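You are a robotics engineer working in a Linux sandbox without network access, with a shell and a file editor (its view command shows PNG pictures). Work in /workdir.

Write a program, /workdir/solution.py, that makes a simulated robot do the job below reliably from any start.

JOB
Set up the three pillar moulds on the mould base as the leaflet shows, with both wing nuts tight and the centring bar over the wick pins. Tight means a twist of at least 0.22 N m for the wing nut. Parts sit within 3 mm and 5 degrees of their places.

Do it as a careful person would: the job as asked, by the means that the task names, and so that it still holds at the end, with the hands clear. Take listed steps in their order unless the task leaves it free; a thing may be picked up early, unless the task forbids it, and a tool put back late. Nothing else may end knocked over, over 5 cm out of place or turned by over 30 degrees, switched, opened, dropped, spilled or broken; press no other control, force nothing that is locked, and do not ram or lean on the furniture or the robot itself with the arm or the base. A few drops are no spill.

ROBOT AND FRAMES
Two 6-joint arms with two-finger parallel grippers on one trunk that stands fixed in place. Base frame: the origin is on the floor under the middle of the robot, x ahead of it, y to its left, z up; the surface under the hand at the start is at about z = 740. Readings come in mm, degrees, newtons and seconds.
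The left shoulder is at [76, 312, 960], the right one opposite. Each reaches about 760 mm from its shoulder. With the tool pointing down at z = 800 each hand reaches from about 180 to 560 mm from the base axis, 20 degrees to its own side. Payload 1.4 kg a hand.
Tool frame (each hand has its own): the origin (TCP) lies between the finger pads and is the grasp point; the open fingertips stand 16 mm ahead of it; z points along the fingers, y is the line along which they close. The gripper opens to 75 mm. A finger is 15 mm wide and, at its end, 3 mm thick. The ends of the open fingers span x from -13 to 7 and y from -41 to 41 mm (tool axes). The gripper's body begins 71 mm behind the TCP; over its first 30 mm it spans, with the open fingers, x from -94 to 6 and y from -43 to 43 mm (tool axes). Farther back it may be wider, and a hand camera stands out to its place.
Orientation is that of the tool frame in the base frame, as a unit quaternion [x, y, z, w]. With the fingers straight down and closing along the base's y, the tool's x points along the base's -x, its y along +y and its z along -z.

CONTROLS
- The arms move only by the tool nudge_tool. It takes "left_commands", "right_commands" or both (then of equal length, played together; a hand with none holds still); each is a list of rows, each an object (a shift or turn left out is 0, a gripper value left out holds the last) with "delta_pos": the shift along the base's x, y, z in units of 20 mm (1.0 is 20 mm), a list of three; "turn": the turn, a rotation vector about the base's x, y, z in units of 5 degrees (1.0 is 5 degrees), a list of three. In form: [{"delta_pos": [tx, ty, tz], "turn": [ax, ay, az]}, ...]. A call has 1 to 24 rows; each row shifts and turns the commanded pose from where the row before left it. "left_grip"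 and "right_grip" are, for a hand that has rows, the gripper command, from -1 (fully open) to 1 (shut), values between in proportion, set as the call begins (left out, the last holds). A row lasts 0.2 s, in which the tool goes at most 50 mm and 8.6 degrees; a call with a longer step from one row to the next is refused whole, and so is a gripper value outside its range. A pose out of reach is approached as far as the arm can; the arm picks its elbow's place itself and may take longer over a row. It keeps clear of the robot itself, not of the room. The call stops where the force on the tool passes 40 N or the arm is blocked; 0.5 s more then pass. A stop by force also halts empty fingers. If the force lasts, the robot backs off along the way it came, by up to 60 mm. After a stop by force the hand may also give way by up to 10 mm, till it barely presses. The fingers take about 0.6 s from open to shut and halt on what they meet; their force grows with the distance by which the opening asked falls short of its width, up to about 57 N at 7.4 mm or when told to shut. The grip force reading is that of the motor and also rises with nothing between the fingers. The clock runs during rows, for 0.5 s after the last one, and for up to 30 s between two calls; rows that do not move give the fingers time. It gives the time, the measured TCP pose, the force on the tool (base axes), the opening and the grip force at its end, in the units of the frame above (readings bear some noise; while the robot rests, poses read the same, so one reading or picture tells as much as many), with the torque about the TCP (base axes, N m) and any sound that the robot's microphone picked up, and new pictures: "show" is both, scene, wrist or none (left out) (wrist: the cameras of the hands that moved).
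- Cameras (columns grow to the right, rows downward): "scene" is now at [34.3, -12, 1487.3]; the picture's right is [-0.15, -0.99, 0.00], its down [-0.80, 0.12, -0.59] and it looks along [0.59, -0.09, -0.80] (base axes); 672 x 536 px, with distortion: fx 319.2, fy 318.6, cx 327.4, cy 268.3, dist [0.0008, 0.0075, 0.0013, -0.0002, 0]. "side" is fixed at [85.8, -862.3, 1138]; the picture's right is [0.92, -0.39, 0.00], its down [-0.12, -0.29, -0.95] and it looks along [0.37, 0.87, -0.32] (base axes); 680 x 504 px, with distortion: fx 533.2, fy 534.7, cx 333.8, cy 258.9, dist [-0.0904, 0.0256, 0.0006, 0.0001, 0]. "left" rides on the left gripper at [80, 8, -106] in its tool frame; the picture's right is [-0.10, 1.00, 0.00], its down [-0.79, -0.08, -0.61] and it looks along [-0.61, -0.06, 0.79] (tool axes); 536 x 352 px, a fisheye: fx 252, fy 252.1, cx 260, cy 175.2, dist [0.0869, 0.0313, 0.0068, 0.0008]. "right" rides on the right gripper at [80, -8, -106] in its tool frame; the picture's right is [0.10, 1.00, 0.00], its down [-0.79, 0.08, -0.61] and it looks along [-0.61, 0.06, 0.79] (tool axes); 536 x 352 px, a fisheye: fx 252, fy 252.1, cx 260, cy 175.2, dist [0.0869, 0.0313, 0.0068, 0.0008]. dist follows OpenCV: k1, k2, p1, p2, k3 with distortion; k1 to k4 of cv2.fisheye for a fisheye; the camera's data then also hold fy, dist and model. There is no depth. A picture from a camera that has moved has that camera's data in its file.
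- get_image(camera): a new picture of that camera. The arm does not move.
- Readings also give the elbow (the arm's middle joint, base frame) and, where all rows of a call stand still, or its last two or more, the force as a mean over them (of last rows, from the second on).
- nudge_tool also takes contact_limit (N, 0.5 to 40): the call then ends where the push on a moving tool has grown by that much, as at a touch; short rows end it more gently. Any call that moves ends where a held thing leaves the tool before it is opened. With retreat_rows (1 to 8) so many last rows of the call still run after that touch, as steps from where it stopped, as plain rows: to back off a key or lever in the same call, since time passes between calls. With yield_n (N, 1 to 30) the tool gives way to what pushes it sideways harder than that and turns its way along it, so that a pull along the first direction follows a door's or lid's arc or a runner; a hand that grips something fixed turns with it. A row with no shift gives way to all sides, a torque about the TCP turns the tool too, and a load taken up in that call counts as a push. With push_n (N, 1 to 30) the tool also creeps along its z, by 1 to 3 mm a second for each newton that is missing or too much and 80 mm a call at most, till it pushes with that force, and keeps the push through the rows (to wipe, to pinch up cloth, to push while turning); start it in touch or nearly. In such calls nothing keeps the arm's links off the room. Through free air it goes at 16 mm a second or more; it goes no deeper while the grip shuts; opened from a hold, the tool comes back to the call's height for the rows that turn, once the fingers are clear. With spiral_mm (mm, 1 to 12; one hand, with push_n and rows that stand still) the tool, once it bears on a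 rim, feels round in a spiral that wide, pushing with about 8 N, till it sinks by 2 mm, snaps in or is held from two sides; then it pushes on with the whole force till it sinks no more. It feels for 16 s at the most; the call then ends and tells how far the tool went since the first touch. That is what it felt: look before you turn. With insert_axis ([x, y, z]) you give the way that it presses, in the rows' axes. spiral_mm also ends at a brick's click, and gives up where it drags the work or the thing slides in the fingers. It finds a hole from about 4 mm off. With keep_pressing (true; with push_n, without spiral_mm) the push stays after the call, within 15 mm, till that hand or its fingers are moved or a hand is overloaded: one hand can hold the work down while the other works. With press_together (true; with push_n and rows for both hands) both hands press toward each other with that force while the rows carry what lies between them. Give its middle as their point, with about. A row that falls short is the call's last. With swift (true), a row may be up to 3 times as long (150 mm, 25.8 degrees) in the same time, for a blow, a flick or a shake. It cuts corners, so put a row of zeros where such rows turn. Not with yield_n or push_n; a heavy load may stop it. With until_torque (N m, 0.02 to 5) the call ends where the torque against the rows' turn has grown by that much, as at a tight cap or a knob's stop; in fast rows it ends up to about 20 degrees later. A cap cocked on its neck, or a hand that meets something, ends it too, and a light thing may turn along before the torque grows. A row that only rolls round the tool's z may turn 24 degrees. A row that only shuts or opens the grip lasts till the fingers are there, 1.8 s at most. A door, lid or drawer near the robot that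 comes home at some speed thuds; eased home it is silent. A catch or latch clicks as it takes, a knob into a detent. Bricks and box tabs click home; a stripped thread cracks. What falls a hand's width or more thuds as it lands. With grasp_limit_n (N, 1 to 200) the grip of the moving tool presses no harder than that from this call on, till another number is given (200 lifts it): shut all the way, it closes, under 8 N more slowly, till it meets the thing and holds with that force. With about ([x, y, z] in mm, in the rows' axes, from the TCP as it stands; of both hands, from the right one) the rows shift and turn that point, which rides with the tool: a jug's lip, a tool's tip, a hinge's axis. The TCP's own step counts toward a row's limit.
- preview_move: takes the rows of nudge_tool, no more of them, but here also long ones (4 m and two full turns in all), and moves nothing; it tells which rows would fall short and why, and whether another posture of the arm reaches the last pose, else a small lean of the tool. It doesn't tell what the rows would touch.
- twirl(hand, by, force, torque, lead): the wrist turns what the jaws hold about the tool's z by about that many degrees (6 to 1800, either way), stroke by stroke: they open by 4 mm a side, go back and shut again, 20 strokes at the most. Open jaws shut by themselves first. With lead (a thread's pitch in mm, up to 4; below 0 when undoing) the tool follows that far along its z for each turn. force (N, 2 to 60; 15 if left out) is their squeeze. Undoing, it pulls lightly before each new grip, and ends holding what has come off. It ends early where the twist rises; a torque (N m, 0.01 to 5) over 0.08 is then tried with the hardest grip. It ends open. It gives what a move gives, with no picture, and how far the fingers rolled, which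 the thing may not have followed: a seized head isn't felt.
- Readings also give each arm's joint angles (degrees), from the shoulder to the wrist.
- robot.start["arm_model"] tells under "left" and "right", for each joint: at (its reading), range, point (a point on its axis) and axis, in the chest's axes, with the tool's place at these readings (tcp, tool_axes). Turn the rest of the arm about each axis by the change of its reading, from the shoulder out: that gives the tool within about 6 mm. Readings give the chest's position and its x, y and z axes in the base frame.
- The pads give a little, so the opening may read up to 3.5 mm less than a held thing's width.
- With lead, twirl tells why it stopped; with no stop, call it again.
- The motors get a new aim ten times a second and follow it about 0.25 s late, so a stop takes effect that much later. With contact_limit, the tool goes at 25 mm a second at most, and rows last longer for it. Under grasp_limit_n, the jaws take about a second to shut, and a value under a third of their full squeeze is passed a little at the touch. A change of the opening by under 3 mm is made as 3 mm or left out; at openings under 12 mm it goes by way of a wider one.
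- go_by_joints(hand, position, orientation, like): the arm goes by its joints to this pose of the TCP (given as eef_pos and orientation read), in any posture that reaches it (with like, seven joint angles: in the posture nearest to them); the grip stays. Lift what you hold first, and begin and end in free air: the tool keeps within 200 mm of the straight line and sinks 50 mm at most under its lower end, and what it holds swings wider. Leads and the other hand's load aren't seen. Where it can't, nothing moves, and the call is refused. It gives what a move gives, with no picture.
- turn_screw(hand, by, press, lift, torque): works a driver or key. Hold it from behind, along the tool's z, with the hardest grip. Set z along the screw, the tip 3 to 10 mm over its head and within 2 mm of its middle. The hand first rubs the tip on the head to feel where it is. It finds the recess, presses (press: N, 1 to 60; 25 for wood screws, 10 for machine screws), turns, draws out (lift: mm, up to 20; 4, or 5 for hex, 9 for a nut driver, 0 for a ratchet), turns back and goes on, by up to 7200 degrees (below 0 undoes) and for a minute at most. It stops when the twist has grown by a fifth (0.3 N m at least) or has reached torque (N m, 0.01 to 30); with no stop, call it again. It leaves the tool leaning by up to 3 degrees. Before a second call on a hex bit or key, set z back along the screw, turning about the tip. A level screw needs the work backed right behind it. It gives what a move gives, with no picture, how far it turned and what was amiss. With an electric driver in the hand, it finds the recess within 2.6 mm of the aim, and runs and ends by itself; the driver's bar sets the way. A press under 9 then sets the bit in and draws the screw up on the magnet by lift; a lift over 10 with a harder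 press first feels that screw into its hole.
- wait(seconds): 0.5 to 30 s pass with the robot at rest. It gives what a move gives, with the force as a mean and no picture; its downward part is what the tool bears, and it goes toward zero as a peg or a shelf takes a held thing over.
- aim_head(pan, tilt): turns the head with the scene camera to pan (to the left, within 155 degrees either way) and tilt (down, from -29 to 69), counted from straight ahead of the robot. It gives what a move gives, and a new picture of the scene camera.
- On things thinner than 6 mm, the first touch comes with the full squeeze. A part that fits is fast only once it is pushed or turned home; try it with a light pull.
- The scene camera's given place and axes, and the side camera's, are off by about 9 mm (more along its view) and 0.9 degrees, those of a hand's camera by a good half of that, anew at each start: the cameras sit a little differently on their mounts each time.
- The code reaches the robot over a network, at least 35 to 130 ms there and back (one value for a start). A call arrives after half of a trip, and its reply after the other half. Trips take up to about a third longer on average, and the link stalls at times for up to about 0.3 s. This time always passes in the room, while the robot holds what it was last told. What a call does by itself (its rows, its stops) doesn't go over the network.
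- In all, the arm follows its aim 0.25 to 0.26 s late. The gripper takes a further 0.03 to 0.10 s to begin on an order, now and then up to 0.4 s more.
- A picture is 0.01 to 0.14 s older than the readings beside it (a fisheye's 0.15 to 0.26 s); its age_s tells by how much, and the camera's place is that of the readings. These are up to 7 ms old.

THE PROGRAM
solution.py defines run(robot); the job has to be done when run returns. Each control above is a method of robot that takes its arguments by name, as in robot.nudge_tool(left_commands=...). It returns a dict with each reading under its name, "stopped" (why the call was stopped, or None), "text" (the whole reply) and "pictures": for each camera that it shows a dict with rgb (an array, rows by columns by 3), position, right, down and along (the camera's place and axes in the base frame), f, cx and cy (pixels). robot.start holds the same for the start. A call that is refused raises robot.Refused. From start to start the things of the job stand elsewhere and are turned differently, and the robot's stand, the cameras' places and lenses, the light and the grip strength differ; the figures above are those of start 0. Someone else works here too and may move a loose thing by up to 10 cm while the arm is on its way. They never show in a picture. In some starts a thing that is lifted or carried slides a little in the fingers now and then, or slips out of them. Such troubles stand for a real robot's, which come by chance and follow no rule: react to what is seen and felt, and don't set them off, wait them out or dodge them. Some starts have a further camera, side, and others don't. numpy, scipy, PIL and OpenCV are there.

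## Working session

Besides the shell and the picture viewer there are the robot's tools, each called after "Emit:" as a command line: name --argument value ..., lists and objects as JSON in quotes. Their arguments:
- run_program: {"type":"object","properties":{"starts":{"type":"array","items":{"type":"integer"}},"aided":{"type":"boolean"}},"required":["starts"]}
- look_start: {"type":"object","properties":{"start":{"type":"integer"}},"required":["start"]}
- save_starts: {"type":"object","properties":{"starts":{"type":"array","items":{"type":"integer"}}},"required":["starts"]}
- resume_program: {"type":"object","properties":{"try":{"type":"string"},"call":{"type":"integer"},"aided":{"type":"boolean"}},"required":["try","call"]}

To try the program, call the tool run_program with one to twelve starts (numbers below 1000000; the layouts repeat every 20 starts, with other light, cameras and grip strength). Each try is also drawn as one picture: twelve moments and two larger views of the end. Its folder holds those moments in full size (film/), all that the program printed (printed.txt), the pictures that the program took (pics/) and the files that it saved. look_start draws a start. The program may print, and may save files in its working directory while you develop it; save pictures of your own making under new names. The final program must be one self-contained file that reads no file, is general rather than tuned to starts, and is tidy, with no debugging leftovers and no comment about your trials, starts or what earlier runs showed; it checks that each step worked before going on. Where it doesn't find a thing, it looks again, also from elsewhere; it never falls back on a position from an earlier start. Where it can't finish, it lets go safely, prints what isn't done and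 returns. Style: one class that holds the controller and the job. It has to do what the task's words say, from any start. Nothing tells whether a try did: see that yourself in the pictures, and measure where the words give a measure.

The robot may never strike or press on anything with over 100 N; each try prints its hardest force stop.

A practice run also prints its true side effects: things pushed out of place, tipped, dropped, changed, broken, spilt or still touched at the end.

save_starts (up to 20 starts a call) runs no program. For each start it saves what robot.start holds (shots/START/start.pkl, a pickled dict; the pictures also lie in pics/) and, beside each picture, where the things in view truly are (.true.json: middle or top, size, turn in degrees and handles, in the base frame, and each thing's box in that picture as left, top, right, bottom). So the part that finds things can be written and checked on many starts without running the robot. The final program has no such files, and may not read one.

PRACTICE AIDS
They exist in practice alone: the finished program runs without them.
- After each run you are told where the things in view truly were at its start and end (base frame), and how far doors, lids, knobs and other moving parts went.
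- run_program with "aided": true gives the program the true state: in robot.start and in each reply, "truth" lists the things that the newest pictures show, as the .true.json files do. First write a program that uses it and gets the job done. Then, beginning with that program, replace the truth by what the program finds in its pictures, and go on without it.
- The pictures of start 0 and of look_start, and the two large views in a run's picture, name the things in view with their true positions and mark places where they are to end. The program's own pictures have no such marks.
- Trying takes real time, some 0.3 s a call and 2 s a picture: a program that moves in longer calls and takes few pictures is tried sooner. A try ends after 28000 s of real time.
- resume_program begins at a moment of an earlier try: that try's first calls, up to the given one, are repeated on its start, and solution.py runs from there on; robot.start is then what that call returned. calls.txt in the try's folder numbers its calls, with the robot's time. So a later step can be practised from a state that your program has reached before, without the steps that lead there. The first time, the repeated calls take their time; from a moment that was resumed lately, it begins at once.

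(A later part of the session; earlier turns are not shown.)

View /workdir/v/sheetb0.png

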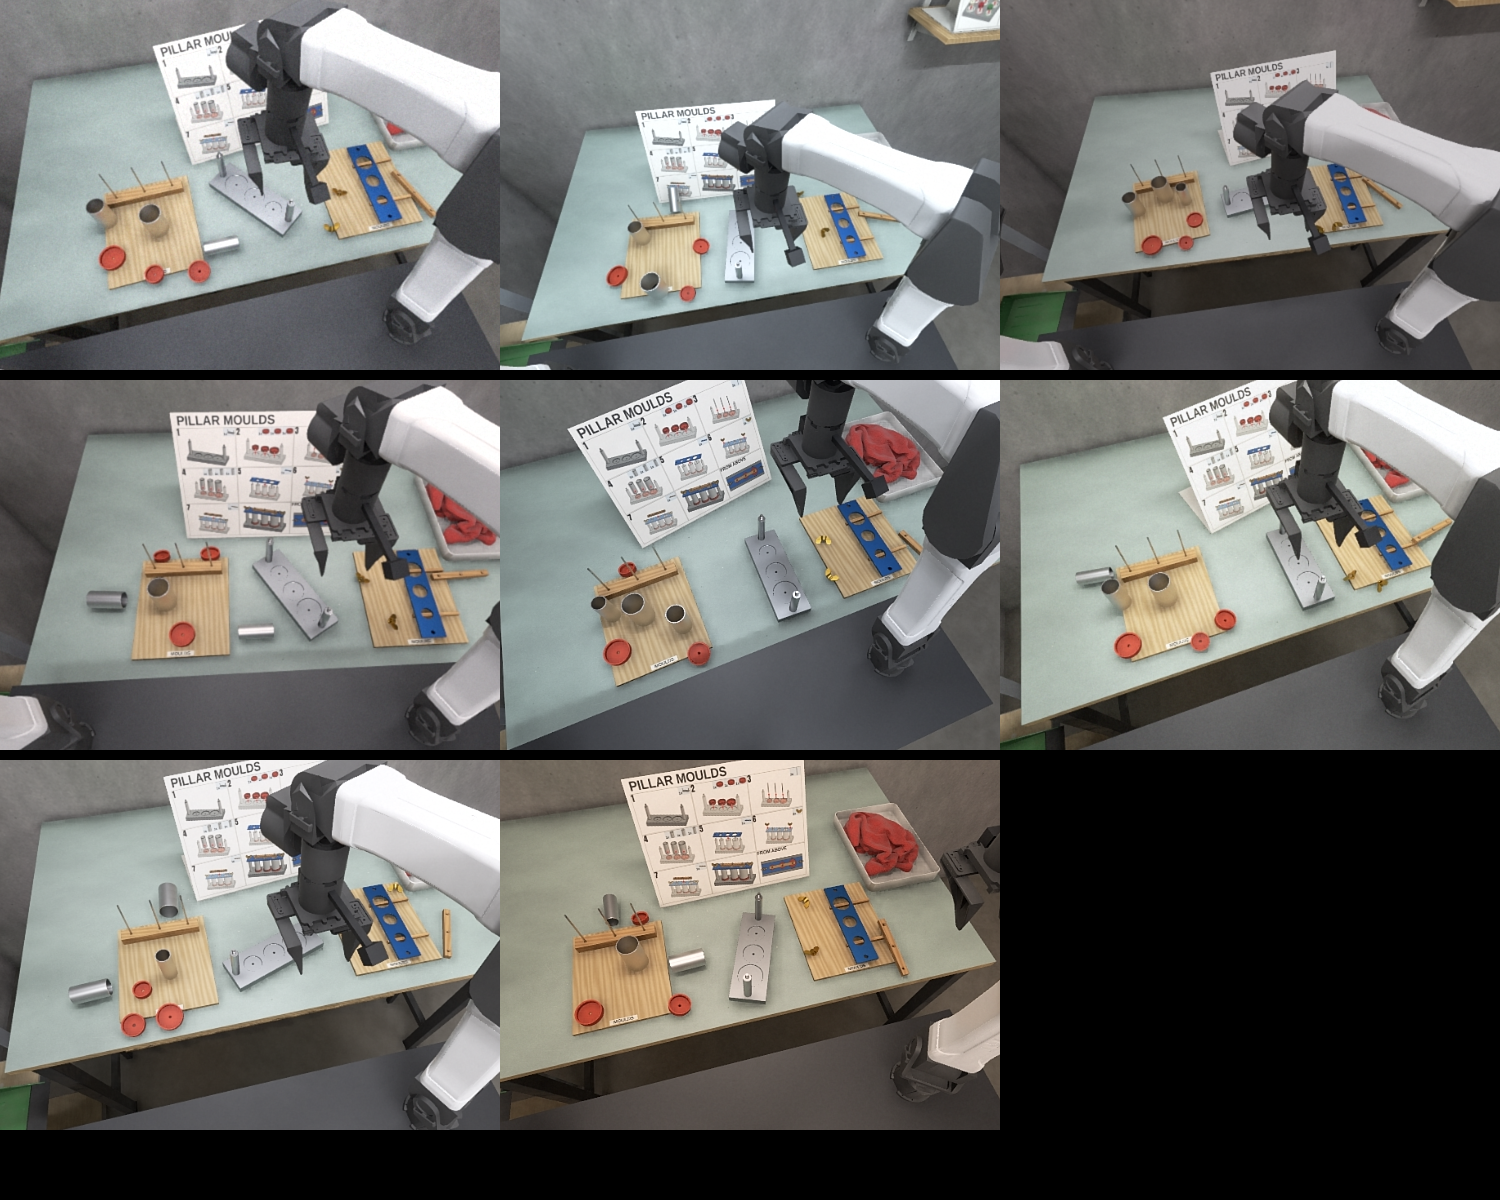

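View /workdir/v/sheetb1.png

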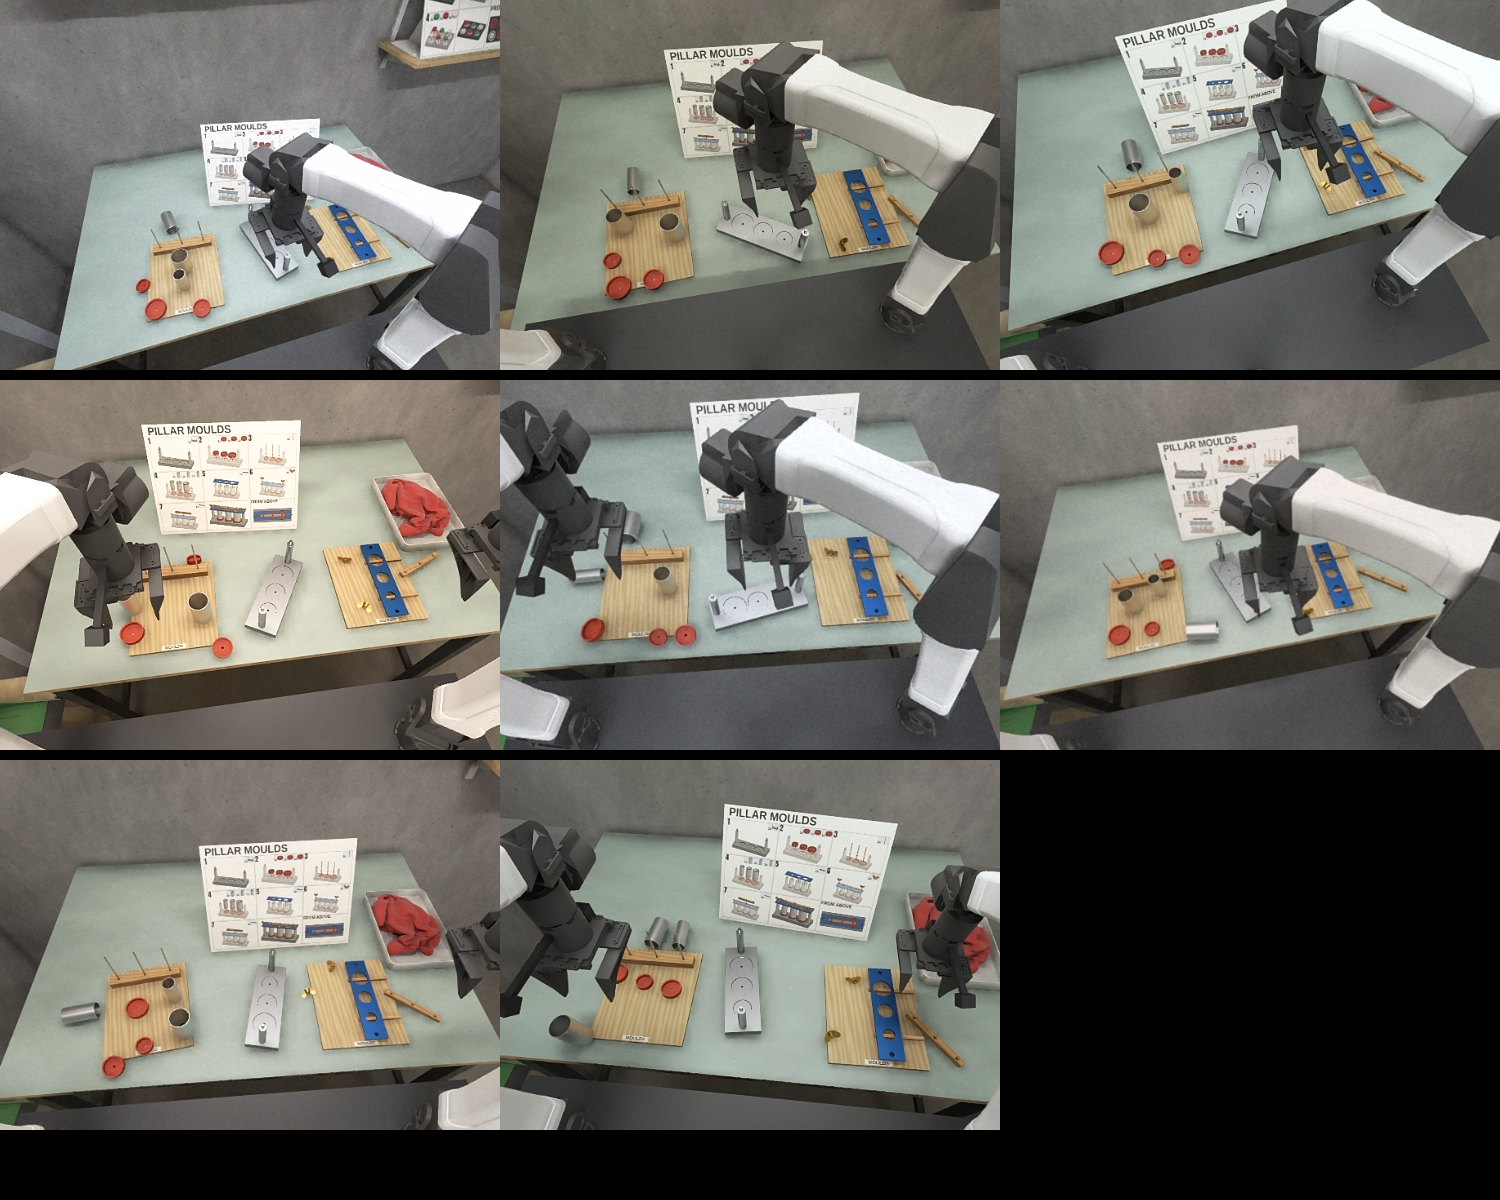

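```bash
cd /workdir; cat > lib0.py <<'E'
import numpy as np, cv2, pickle
from scipy.spatial.transform import Rotation as Rot
DOWN=np.array([[-1.,0,0],[0,1,0],[0,0,-1]])
def rz(d): return Rot.from_euler('z',d,degrees=True).as_matrix()
def ry(d): return Rot.from_euler('y',d,degrees=True).as_matrix()
def rx(d): return Rot.from_euler('x',d,degrees=True).as_matrix()
class B:
    def __init__(s,robot):
        s.r=robot; s.last=robot.start; s.log=[]
    def pose(s,h): return np.array(s.last[h+'_eef_pos']),Rot.from_quat(s.last[h+'_orientation']).as_matrix()
    def call(s,name,**k):
        s.last=getattr(s.r,name)(**k); 
        s.log.append((name,k,s.last))
        return s.last
    def rel(s,h,dp,rv=(0,0,0),step=40,n=None,hold=0,**k):
        dp=np.array(dp,float); rv=np.array(rv,float)
        n=n or max(1,int(np.ceil(max(np.linalg.norm(dp)/step,np.linalg.norm(rv)/8))))
        rows=[{'delta_pos':list(map(float,dp/n/20)),'turn':list(map(float,rv/n/5))}]*n+[{}]*hold
        while rows:
            s.call('nudge_tool',**{h+'_commands':rows[:24]},**k); rows=rows[24:]
        return s.last
    def go(s,h,p,R,**k):
        p0,R0=s.pose(h)
        s.rel(h,np.array(p)-p0,Rot.from_matrix(R@R0.T).as_rotvec(degrees=True),**k)
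        p1,R1=s.pose(h)
        print(h,'t',s.last['time'],'goal',np.round(p),'err',np.round(p1-p,1),np.round(Rot.from_matrix(R1@R.T).as_rotvec(degrees=True),1),s.last['stopped'],s.last[h+'_force'],s.last[h+'_joint angles'])
    def pic(s,c):
        r=s.r.get_image(camera=c); s.log.append(('get_image',{'camera':c},r)); return r
    def save(s): pickle.dump(s.log,open('log.pkl','wb'))
E
cat lib0.py > solution.py; cat >> solution.py <<'E'
def run(robot):
    b=B(robot)
    r=b.rel('right',[0,0,0],hold=1); print(r['text']); print(r.keys())
    b.rel('right',[0,0,10]); print(b.pose('right')[0])
    b.rel('right',[0,0,10]); print(b.pose('right')[0])
    b.rel('right',[0,0,0],hold=2); print(b.pose('right')[0])
    b.rel('right',[0,0,0],hold=2); print(b.pose('right')[0])
    for i in range(5):
        b.rel('right',[1,0,0]); print(b.pose('right')[0])
    for i in range(5):
        b.rel('right',[-1,0,0]); print(b.pose('right')[0])
    for y in (60,-40,-140):
      for z in (960,880):
        b.go('right',[590,y,z],ry(-25)@DOWN); r=b.pic('right')
    print(r.keys(),r['text'])
    b.go('right',[380,-120,900],DOWN); b.pic('right')
    b.go('right',[330,-120,900],DOWN); b.pic('right')
    b.go('right',[420,-230,810],DOWN); b.pic('right')
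    b.go('right',[510,-255,810],DOWN); b.pic('right')
    b.go('right',[400,-400,850],DOWN); b.pic('right')
    b.go('right',[300,-400,1000],DOWN); b.pic('scene')
    b.go('left',[300,190,900],DOWN); b.pic('left')
    b.go('left',[300,190,810],DOWN); b.pic('left')
    b.go('left',[300,190,920],DOWN)
    b.go('left',[480,200,920],DOWN); b.pic('left')
    b.save()
E
```

```text
(no output)
```

Emit:
run_program --starts '[0]' --aided true

```text
start 0: the program ran to its end; ended at 36 s after 46 calls; force stops 0; side effects: none; picture: runs/002_start0/film.png
truly, at the start (base frame, mm): mould base middle [400.0, -120.0, 798.0], turned -178.0 degrees; small seal middle [549.0, 208.0, 753.0], turned -70.0 degrees; wick pin middle [501.0, 274.0, 814.0], turned -90.0 degrees; small mould tube middle [396.0, 46.0, 757.0], turned -2.0 degrees; medium seal middle [301.0, 93.0, 755.0], turned -111.0 degrees; wick pin middle [502.0, 204.0, 814.0], turned -90.0 degrees; medium mould tube middle [470.0, 360.0, 761.0], turned -179.0 degrees; large seal middle [328.0, 187.0, 755.0], turned 122.0 degrees; wick pin middle [501.0, 135.0, 814.0], turned -90.0 degrees; large mould tube middle [408.0, 257.0, 789.0], turned -85.0 degrees; clamp plate middle [410.0, -371.0, 761.0], turned 0.0 degrees; centring bar middle [410.0, -443.0, 764.0], turned -1.0 degrees; wing nut middle [423.0, -222.0, 748.0], turned 66.0 degrees; wing nut middle [521.0, -255.0, 755.0], turned 103.0 degrees; black bag middle [140.0, 815.0, 949.0], its own corners [[8.0, 620.0, 948.0], [272.0, 620.0, 951.0], [272.0, 1020.0, 948.0], [8.0, 1020.0, 948.0]], 100% lying open; clamp board middle [410.0, -345.0, 749.0], turned -90.0 degrees
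truly, at the end (base frame, mm): mould base middle [400.0, -120.0, 798.0], turned -178.0 degrees; small seal middle [549.0, 208.0, 753.0], turned -70.0 degrees; wick pin middle [501.0, 274.0, 814.0], turned -90.0 degrees; small mould tube middle [396.0, 46.0, 757.0], turned -2.0 degrees; medium seal middle [301.0, 93.0, 755.0], turned -111.0 degrees; wick pin middle [502.0, 204.0, 814.0], turned -90.0 degrees; medium mould tube middle [470.0, 360.0, 761.0], turned -179.0 degrees; large seal middle [328.0, 187.0, 755.0], turned 122.0 degrees; wick pin middle [501.0, 135.0, 814.0], turned -90.0 degrees; large mould tube middle [408.0, 257.0, 789.0], turned -85.0 degrees; clamp plate middle [410.0, -371.0, 761.0], turned 0.0 degrees; centring bar middle [410.0, -443.0, 764.0], turned -1.0 degrees; wing nut middle [423.0, -222.0, 748.0], turned 66.0 degrees; wing nut middle [521.0, -255.0, 755.0], turned 103.0 degrees; seal board middle [410.0, 205.0, 755.0], turned -90.0 degrees; clamp board middle [410.0, -345.0, 749.0], turned -90.0 degrees
 -74.9 1026.8]
[ 264.3  -74.5 1026.5]
[ 265.2  -73.8 1026.4]
[ 266.   -73.8 1026.5]
[ 266.9  -74.1 1026.1]
[ 267.4  -74.  1026. ]
[ 267.3  -73.9 1026. ]
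[ 267.1  -73.6 1026.1]
[ 267.1  -73.6 1026.1]
[ 266.5  -73.  1026.2]
[ 266.2  -73.9 1025.4]
right t 14.6 goal [590  60 960] err [-183.6  -72.5   34.4] [ 1.6 12.1  0.3] None [-4.6, -4.6, -4.8] [38.8, 43.1, 0.0, 40.7, 85.2, 96.8, 38.1]
right t 15.7 goal [590  60 880] err [-149.6  -54.9   93.8] [2.7 8.9 0.5] None [-3.2, -2.1, -2.6] [38.2, 51.4, 0.0, 30.9, 83.3, 97.8, 37.3]
right t 16.6 goal [590 -40 960] err [-132.7   46.8   15.8] [3.9 6.1 0.6] None [-3.9, -2.3, -3.3] [37.4, 53.5, 0.0, 26.7, 82.4, 98.2, 36.4]
right t 17.9 goal [590 -40 880] err [-87.9  32.6  60.1] [2.4 3.9 0.1] None [0.4, 0.0, -1.2] [34.0, 63.9, 0.0, 15.4, 81.8, 99.7, 32.9]
right t 19.2 goal [ 590 -140  960] err [-50.   57.2  -0.8] [ 0.3  1.9 -0.4] None [-3.3, -1.4, -0.2] [25.5, 60.1, 0.0, 18.6, 80.2, 99.7, 24.1]
right t 20.5 goal [ 590 -140  880] err [-17.3  -7.1 -21.8] [-3.   5.9 -0.1] None [3.6, 1.4, 0.6] [17.9, 61.3, 0.0, 39.4, 61.9, 98.5, 16.1]
dict_keys(['stopped', 'text', 'taken', 'truth', 'pictures']) taken
right t 22.2 goal [ 380 -120  900] err [ 2.4  0.4 11.1] [ 0.3 -1.6 -0.3] None [3.6, 1.6, -0.5] [26.3, 30.0, 0.0, 82.1, 66.4, 90.4, 26.6]
right t 23.3 goal [ 330 -120  900] err [ 0.  -2.2  0.2] [0.2 0.1 0.2] None [3.6, 1.7, 0.1] [29.4, 21.6, 0.0, 97.1, 61.3, 89.7, 29.2]
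right t 25.0 goal [ 420 -230  810] err [-1.7  1.8  1.7] [-0.1  0.   0. ] None [0.5, 0.2, -0.4] [10.1, 38.5, 0.0, 92.3, 49.3, 90.1, 10.1]
right t 26.3 goal [ 510 -255  810] err [-2.2 -0.6  0.3] [ 0.   0.  -0.2] None [-5.6, -0.1, 0.2] [5.2, 58.7, 0.0, 55.7, 65.6, 90.0, 5.3]
right t 28.0 goal [ 400 -400  850] err [ 1.6 -4.9 -1.8] [-0.3  0.3 -0.2] None [4.3, -1.3, -1.0] [-15.1, 33.6, 0.0, 91.5, 55.2, 90.4, -14.8]
right t 29.6 goal [ 300 -400 1000] err [ 0.   2.  -2.8] [0.6 0.3 0.2] None [-0.4, 0.2, -0.5] [-19.2, 6.7, 0.0, 93.7, 80.2, 89.6, -19.4]
left t 32.0 goal [300 190 900] err [-2.8 -0.1 -0.1] [ 0.1  0.2 -0.3] None [-3.4, 2.0, -0.3] [21.4, 9.6, 0.0, 112.7, 57.9, 90.0, 21.1]
left t 33.3 goal [300 190 810] err [ 2.5 -2.   2.5] [-0.3 -0.5  0.2] None [-0.5, -0.5, 1.2] [21.3, 19.3, 0.0, 122.7, 37.4, 89.9, 21.5]
left t 34.6 goal [300 190 920] err [-4.2  1.7 -3.5] [0.1 0.5 0.1] None [0.3, -0.1, -1.4] [21.1, 8.3, 0.0, 110.4, 61.8, 89.9, 21.2]
left t 36.2 goal [480 200 920] err [ 2.2 -3.   1.6] [ 0.  -0.2  0.3] None [-7.5, 1.7, -2.0] [12.4, 51.7, 0.0, 43.4, 84.7, 90.0, 12.7]
```

```bash
cd /workdir; ls runs/002_start0 runs/002_start0/pics | head -80; head -40 runs/002_start0/printed.txt; head -20 runs/002_start0/calls.txt
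```

```text
runs/002_start0:
calls.txt
film
film.png
log.pkl
pics
printed.txt
solution.py

runs/002_start0/pics:
000_left.json
000_left.png
000_right.json
000_right.png
000_scene.json
000_scene.png
000_side.json
000_side.png
019_right.json
019_right.png
021_right.json
021_right.png
024_right.json
024_right.png
026_right.json
026_right.png
028_right.json
028_right.png
030_right.json
030_right.png
033_right.json
033_right.png
035_right.json
035_right.png
037_right.json
037_right.png
039_right.json
039_right.png
042_right.json
042_right.png
044_scene.json
044_scene.png
046_left.json
046_left.png
048_left.json
048_left.png
052_left.json
052_left.png
time: 1.0
left_eef_pos: [250.0, 480.2, 1011.5]
left_orientation: [-0.001, 1.0, 0.008, 0.0]
left_force: [-0.4, -0.7, 0.3]
left_mean force: [0.11, 0.09, -0.54]
left_ft_torque: [-0.01, 0.0, -0.01]
left_opening: 75.0
left_gripper_force: 0.0
left_joint angles: [-37.2, 4.9, 0.0, 92.4, 82.2, 90.7, -37.1]
left_elbow: [94.0, 326.1, 1223.0]
right_eef_pos: [262.2, -75.7, 1013.3]
right_orientation: [-0.001, 1.0, 0.0, 0.001]
right_force: [0.0, -0.7, 0.0]
right_mean force: [0.25, 0.23, 0.15]
right_ft_torque: [0.01, -0.02, 0.01]
right_opening: 75.0
right_gripper_force: 0.1
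right_joint angles: [42.4, 13.9, 0.0, 81.4, 84.6, 90.1, 42.2]
right_elbow: [122.0, -244.0, 1216.0]
right joints allow a turn about the tool's z of: [70.0, -170.0]
chest position: [-0.1, -0.1, 959.8]
chest axes: [[1.0, 0.0, 0.0], [0.0, 1.0, 0.0], [0.0, 0.0, 1.0]]
head pan, tilt: [-8.5, 53.5]
dict_keys(['stopped', 'text', 'time', 'left_eef_pos', 'left_orientation', 'left_force', 'left_mean force', 'left_ft_torque', 'left_opening', 'left_gripper_force', 'left_joint angles', 'left_elbow', 'right_eef_pos', 'right_orientation', 'right_force', 'right_mean force', 'right_ft_torque', 'right_opening', 'right_gripper_force', 'right_joint angles', 'right_elbow', "right joints allow a turn about the tool's z of", 'chest position', 'chest axes', 'head pan, tilt', 'truth', 'pictures'])
[ 261.5  -75.9 1023.5]
[ 263.5  -75.  1026.8]
[ 263.6  -74.9 1026.8]
[ 263.6  -74.9 1026.8]
[ 264.3  -74.5 1026.5]
[ 265.2  -73.8 1026.4]
[ 266.   -73.8 1026.5]
[ 266.9  -74.1 1026.1]
[ 267.4  -74.  1026. ]
[ 267.3  -73.9 1026. ]
[ 267.1  -73.6 1026.1]
[ 267.1  -73.6 1026.1]
[ 266.5  -73.  1026.2]
[ 266.2  -73.9 1025.4]
right t 14.6 goal [590  60 960] err [-183.6  -72.5   34.4] [ 1.6 12.1  0.3] None [-4.6, -4.6, -4.8] [38.8, 43.1, 0.0, 40.7, 85.2, 96.8, 38.1]
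right t 15.7 goal [590  60 880] err [-149.6  -54.9   93.8] [2.7 8.9 0.5] None [-3.2, -2.1, -2.6] [38.2, 51.4, 0.0, 30.9, 83.3, 97.8, 37.3]
1 1.0 s nudge_tool
2 1.8 s nudge_tool
3 2.6 s nudge_tool
4 3.8 s nudge_tool
5 5.0 s nudge_tool
6 5.8 s nudge_tool
7 6.6 s nudge_tool
8 7.4 s nudge_tool
9 8.2 s nudge_tool
10 9.0 s nudge_tool
11 9.8 s nudge_tool
12 10.6 s nudge_tool
13 11.4 s nudge_tool
14 12.2 s nudge_tool
15 13.0 s nudge_tool
16 14.6 s nudge_tool
17 14.7 s get_image
18 15.7 s nudge_tool
19 15.8 s get_image
20 16.6 s nudge_tool
```

```bash
cd /workdir; cat > mont.py <<'E'
import sys
from PIL import Image, ImageDraw
def mont(files,out,cols=3,scale=1.0,rot=False,crop=None):
    ims=[Image.open(f).convert('RGB') for f in files]
    if crop: ims=[i.crop(crop) for i in ims]
    if rot: ims=[i.rotate(180) for i in ims]
    w=int(max(i.width for i in ims)*scale);h=int(max(i.height for i in ims)*scale)
    W=Image.new('RGB',(w*cols,h*((len(ims)+cols-1)//cols)))
    for k,i in enumerate(ims):
        j=i.resize((int(i.width*scale),int(i.height*scale)),Image.BICUBIC)
        ImageDraw.Draw(j).text((3,3),files[k].split('/')[-1],fill=(255,255,0))
        W.paste(j,((k%cols)*w,(k//cols)*h))
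    W.save(out)
if __name__=='__main__':
    a=sys.argv[1:]
    o={};fs=[]
    for x in a:
        if '=' in x: k,v=x.split('='); o[k]=eval(v)
        else: fs.append(x)
    mont(fs[1:],fs[0],**o)
E
P=runs/002_start0/pics; python3 mont.py v/a.png $P/02[468]_right.png $P/030_right.png cols=2 scale=1.7 rot=True
```

```text
(no output)
```

View /workdir/v/a.png

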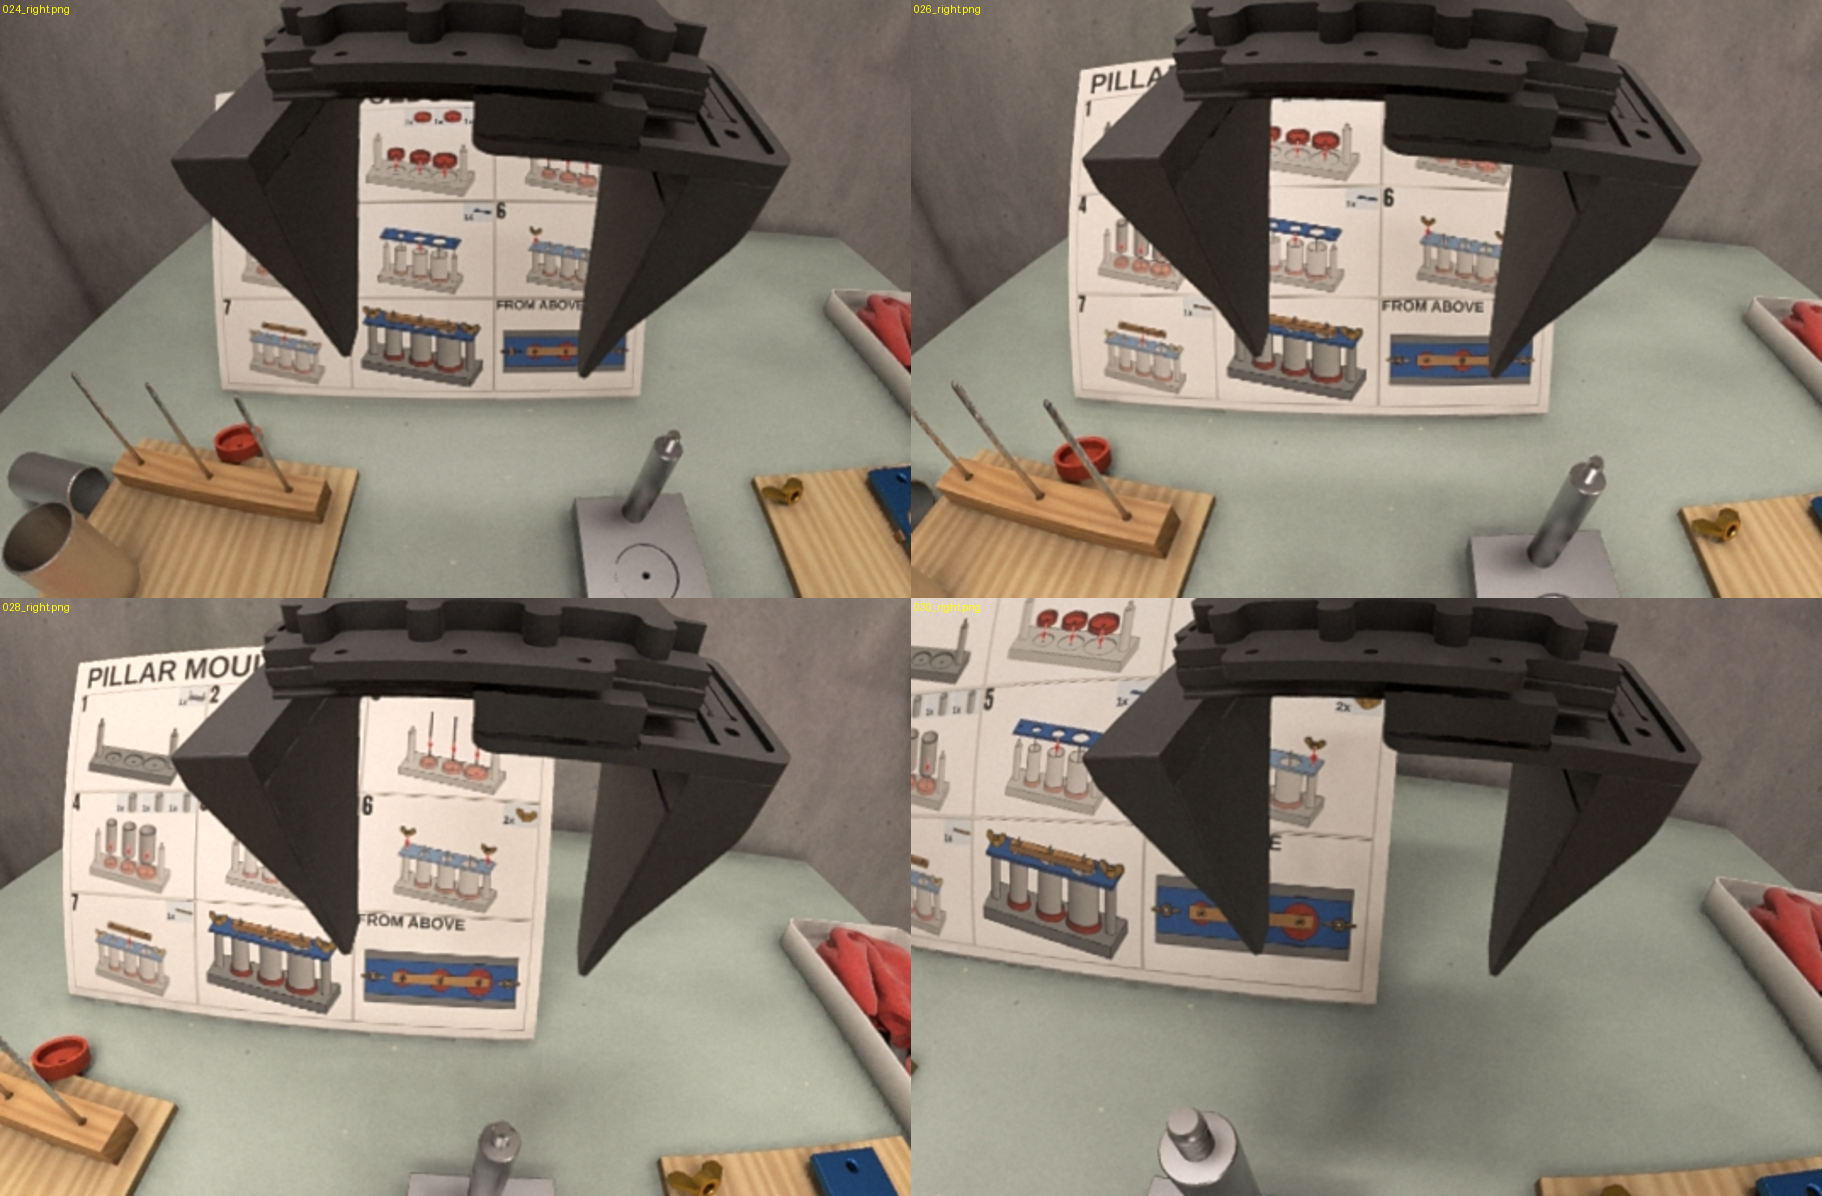

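```bash
cd /workdir; P=runs/002_start0/pics; python3 mont.py v/a.png $P/03[3579]_right.png $P/042_right.png $P/04[68]_left.png $P/052_left.png cols=2 scale=1.5 rot=True
```

```text
(no output)
```

View /workdir/v/a.png

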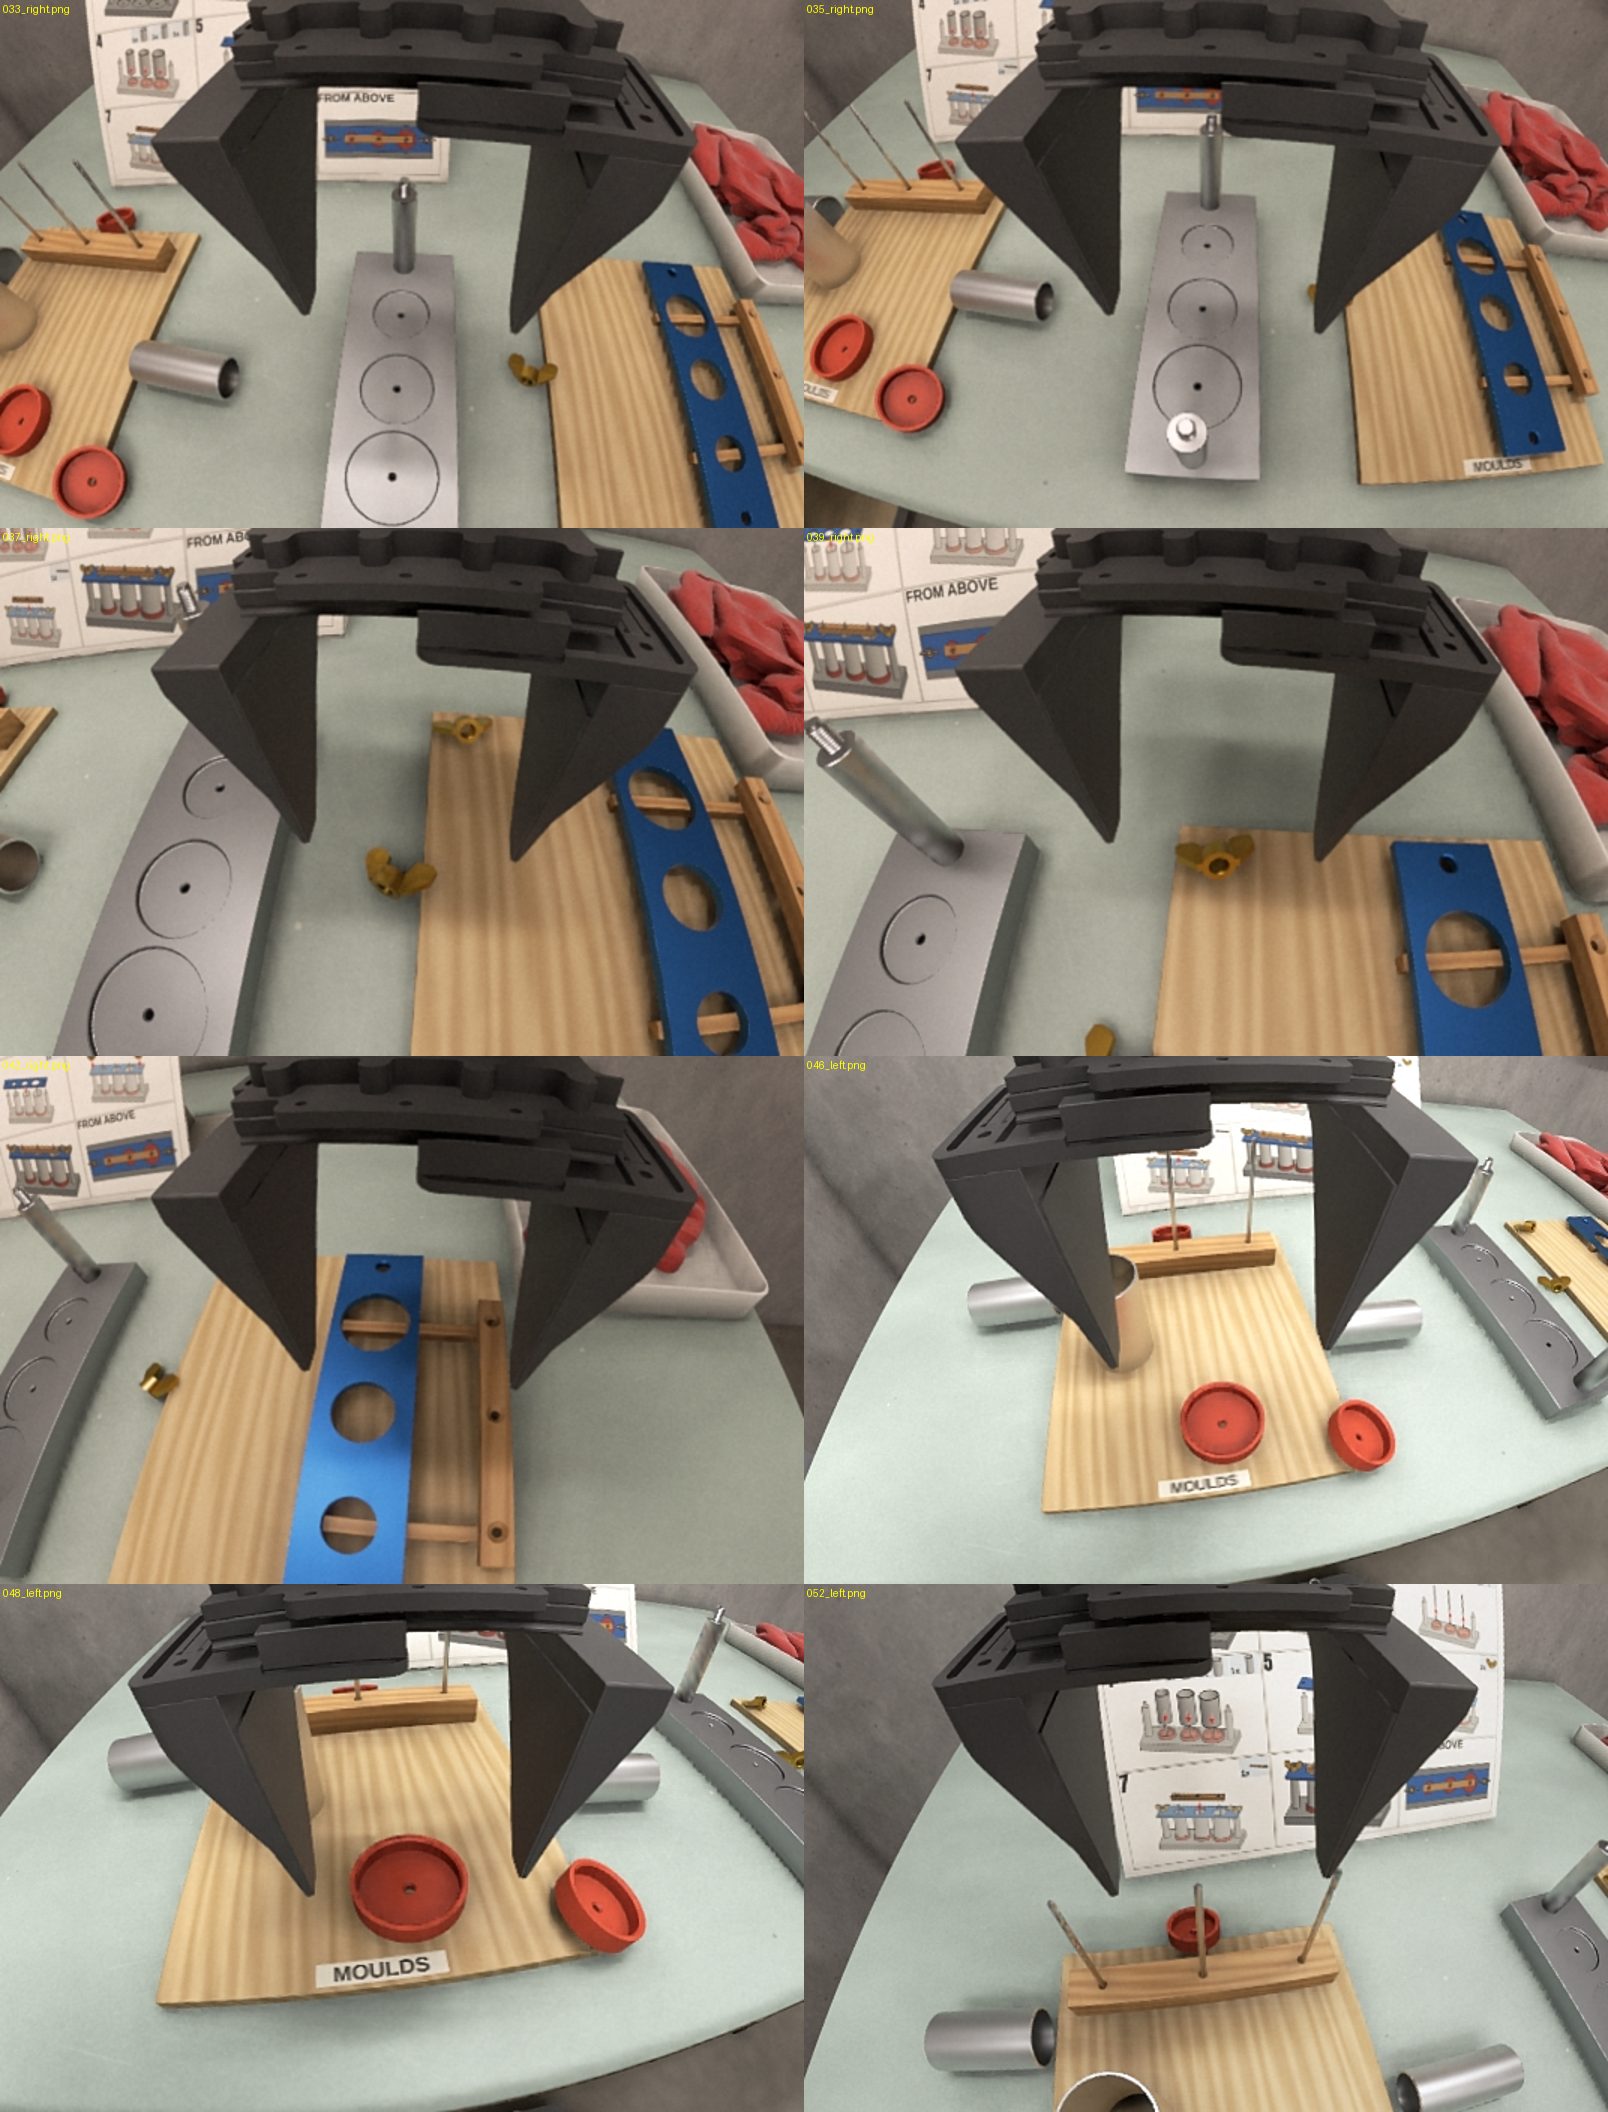

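```bash
cd /workdir; cat > lib0.py <<'E'
import numpy as np, cv2, pickle
from scipy.spatial.transform import Rotation as Rot
DOWN=np.array([[-1.,0,0],[0,1,0],[0,0,-1]])
def rz(d): return Rot.from_euler('z',d,degrees=True).as_matrix()
def ry(d): return Rot.from_euler('y',d,degrees=True).as_matrix()
def rx(d): return Rot.from_euler('x',d,degrees=True).as_matrix()
def rotv(v): return cv2.Rodrigues(np.radians(np.asarray(v,float)))[0]
def vec(R): return Rot.from_matrix(R).as_rotvec(degrees=True)
J=[0,1,3,4,5,6]
class Kin:
    def __init__(s,st,h):
        m=st['arm_model'][h]; c=np.array(st['chest position']); A=np.array(st['chest axes']).T
        s.q0=np.array(m['at'])[J]; s.lim=np.array(m['range'])[J]
        s.pt=np.array(m['point'])[J]@A.T+c; s.ax=np.array(m['axis'])[J]@A.T
        s.ax/=np.linalg.norm(s.ax,axis=1)[:,None]
        s.p=A@m['tcp']+c; s.R=Rot.from_matrix(A@np.array(m['tool_axes']).T).as_matrix()
    def fk(s,q,jac=False):
        R=np.eye(3); t=np.zeros(3); P=[];X=[]
        for i in range(6):
            P.append(R@s.pt[i]+t); X.append(R@s.ax[i])
            Q=rotv(s.ax[i]*(q[i]-s.q0[i]))
            t=t+R@(s.pt[i]-Q@s.pt[i]); R=R@Q
        p=R@s.p+t
        if not jac: return p,R@s.R
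        X=np.array(X);P=np.array(P)
        return p,R@s.R,np.vstack([np.cross(X,p-P).T*np.pi/180,X.T]),P
    def ik(s,p,R,q=None,margin=1):
        q=np.array(s.q0 if q is None else q,float)
        for i in range(60):
            p1,R1,Jm,_=s.fk(q,True)
            e=np.r_[p-p1,vec(R@R1.T)*3]; Jm[3:]*=3
            if np.abs(e).max()<.02: return q
            d=np.linalg.solve(Jm.T@Jm+.02*np.eye(6),Jm.T@e)
            q=np.clip(q+d*min(1,25/np.abs(d).max()),s.lim[:,0]+margin,s.lim[:,1]-margin)
        return None
class B:
    def __init__(s,robot):
        s.r=robot; s.last=robot.start; s.log=[('start',{},robot.start)]
        if 'arm_model' in robot.start: s.k={h:Kin(robot.start,h) for h in('left','right')}
        s.cmd={h:s.pose(h) for h in('left','right')}
    def pose(s,h): return np.array(s.last[h+'_eef_pos']),Rot.from_quat(s.last[h+'_orientation']).as_matrix()
    def q(s,h): return np.array(s.last[h+'_joint angles'])[J]
    def call(s,name,**k):
        s.last=getattr(s.r,name)(**k); 
        s.log.append((name,k,s.last,dict(s.cmd)))
        return s.last
    def rel(s,h,dp,rv=(0,0,0),step=40,n=None,hold=0,**k):
        dp=np.array(dp,float); rv=np.array(rv,float)
        n=n or max(1,int(np.ceil(max(np.linalg.norm(dp)/step,np.linalg.norm(rv)/8))))
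        rows=[{'delta_pos':list(map(float,dp/n/20)),'turn':list(map(float,rv/n/5))}]*n+[{}]*hold
        s.cmd[h]=(s.cmd[h][0]+dp,rotv(rv)@s.cmd[h][1])
        while rows:
            s.call('nudge_tool',**{h+'_commands':rows[:24]},**k); rows=rows[24:]
        return s.last
    def go(s,h,p,R,quiet=False,**k):
        p0,R0=s.cmd[h]
        s.rel(h,np.array(p)-p0,vec(R@R0.T),**k)
        p1,R1=s.pose(h)
        if not quiet: print(h,'t',s.last['time'],'goal',np.round(p),'err',np.round(p1-p,1),np.round(vec(R1@R.T),1),s.last['stopped'],s.last[h+'_force'],s.last[h+'_joint angles'])
    def grip(s,h,mm,**k):
        return s.call('nudge_tool',**{h+'_commands':[{}],h+'_grip':float(np.clip(1-mm/37.5,-1,1))},**k)
    def pic(s,c):
        r=s.r.get_image(camera=c); s.log.append(('get_image',{'camera':c},r,s.last)); return r
    def save(s): pickle.dump(s.log,open('log.pkl','wb'))
E
cat lib0.py > solution.py; cat >> solution.py <<'E'
def run(robot):
    b=B(robot); rng=np.random.default_rng(0)
    T={t['name']:t for t in robot.start['truth']['things']} if isinstance(robot.start['truth'],dict) else {t['name']:t for t in robot.start['truth']}
    c=np.array(T['mould base']['centre'])
    for h,sg in (('right',-1),('left',1)):
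        n=0; tries=0
        while n<(24 if h=='right' else 12) and tries<3000:
            tries+=1
            az=np.degrees(np.arctan2(c[1]-sg*300,c[0]-60))
            R=rz(az)@ry(-rng.uniform(-5,30))@rx(rng.uniform(-12,12))@rz(rng.uniform(-100,100))@DOWN
            tgt=np.array([c[0],c[1],760])+np.r_[rng.uniform(-30,30,2),0]
            d=rng.uniform(230,300)
            p=tgt-R@(np.array([80,0,-106])+d*np.array([-.45,0,.89]))
            cam=p+R@[80,0,-106]; body=p+R@[-94,0,-71]
            if p[2]<895 or cam[2]<915 or body[2]<895: continue
            if b.k[h].ik(p,R,b.q(h),3) is None: continue
            q1=b.k[h].ik(p,R,b.q(h),3); q0=b.q(h)
            pts=[b.k[h].fk(q0+(q1-q0)*t) for t in np.linspace(0,1,13)[1:]]
            if min(x[0][2] for x in pts)<885: continue
            rows=[]
            pp,RR=b.cmd[h]
            ok=True
            for x in pts:
                dp=x[0]-pp; rv=vec(x[1]@RR.T); m=int(np.ceil(max(np.linalg.norm(dp)/45,np.linalg.norm(rv)/8)))
                rows+=[{'delta_pos':list(dp/m/20),'turn':list(rv/m/5)}]*m; pp,RR=x
            if len(rows)>24: continue
            b.cmd[h]=(pp,RR)
            b.call('nudge_tool',**{h+'_commands':rows})
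            p1,R1=b.pose(h); pf,Rf=b.k[h].fk(b.q(h))
            print(h,'qerr',np.round(b.q(h)-q1,1),'dir',np.sign(q1-q0).astype(int),'fk',np.round(pf-p1,1),np.round(vec(Rf@R1.T),1))
            b.pic(h); n+=1
        for g in (50,25,0):
            b.grip(h,g); b.pic(h)
        b.grip(h,75)
        b.go(h,[300,sg*330,960],DOWN)
    b.pic('scene')
    b.save()
E
python3 - <<'E'
import pickle
L=pickle.load(open('/workdir/runs/002_start0/log.pkl','rb'))
print(str(L[0][2]['truth'])[:600])
E
```

```text
[{'name': 'mould base', 'centre': [400.0, -120.0, 798.0], 'size': [240.0, 84.0, 116.0], 'yaw': -178.0, 'tilt': 0, 'foot_top_z': [740.0, 856.0]}, {'name': 'small seal', 'centre': [549.0, 208.0, 753.0], 'size': [41.0, 41.0, 13.0], 'yaw': -70.0, 'tilt': 19, 'foot_top_z': [738.0, 768.0]}, {'name': 'wick pin', 'centre': [501.0, 274.0, 814.0], 'size': [4.0, 4.0, 126.0], 'yaw': -90.0, 'tilt': 1, 'foot_top_z': [751.0, 877.0]}, {'name': 'small mould tube', 'centre': [396.0, 46.0, 757.0], 'size': [33.0, 33.0, 80.0], 'yaw': -2.0, 'tilt': 90, 'foot_top_z': [733.0, 780.0]}, {'name': 'medium seal', 'centre'
```

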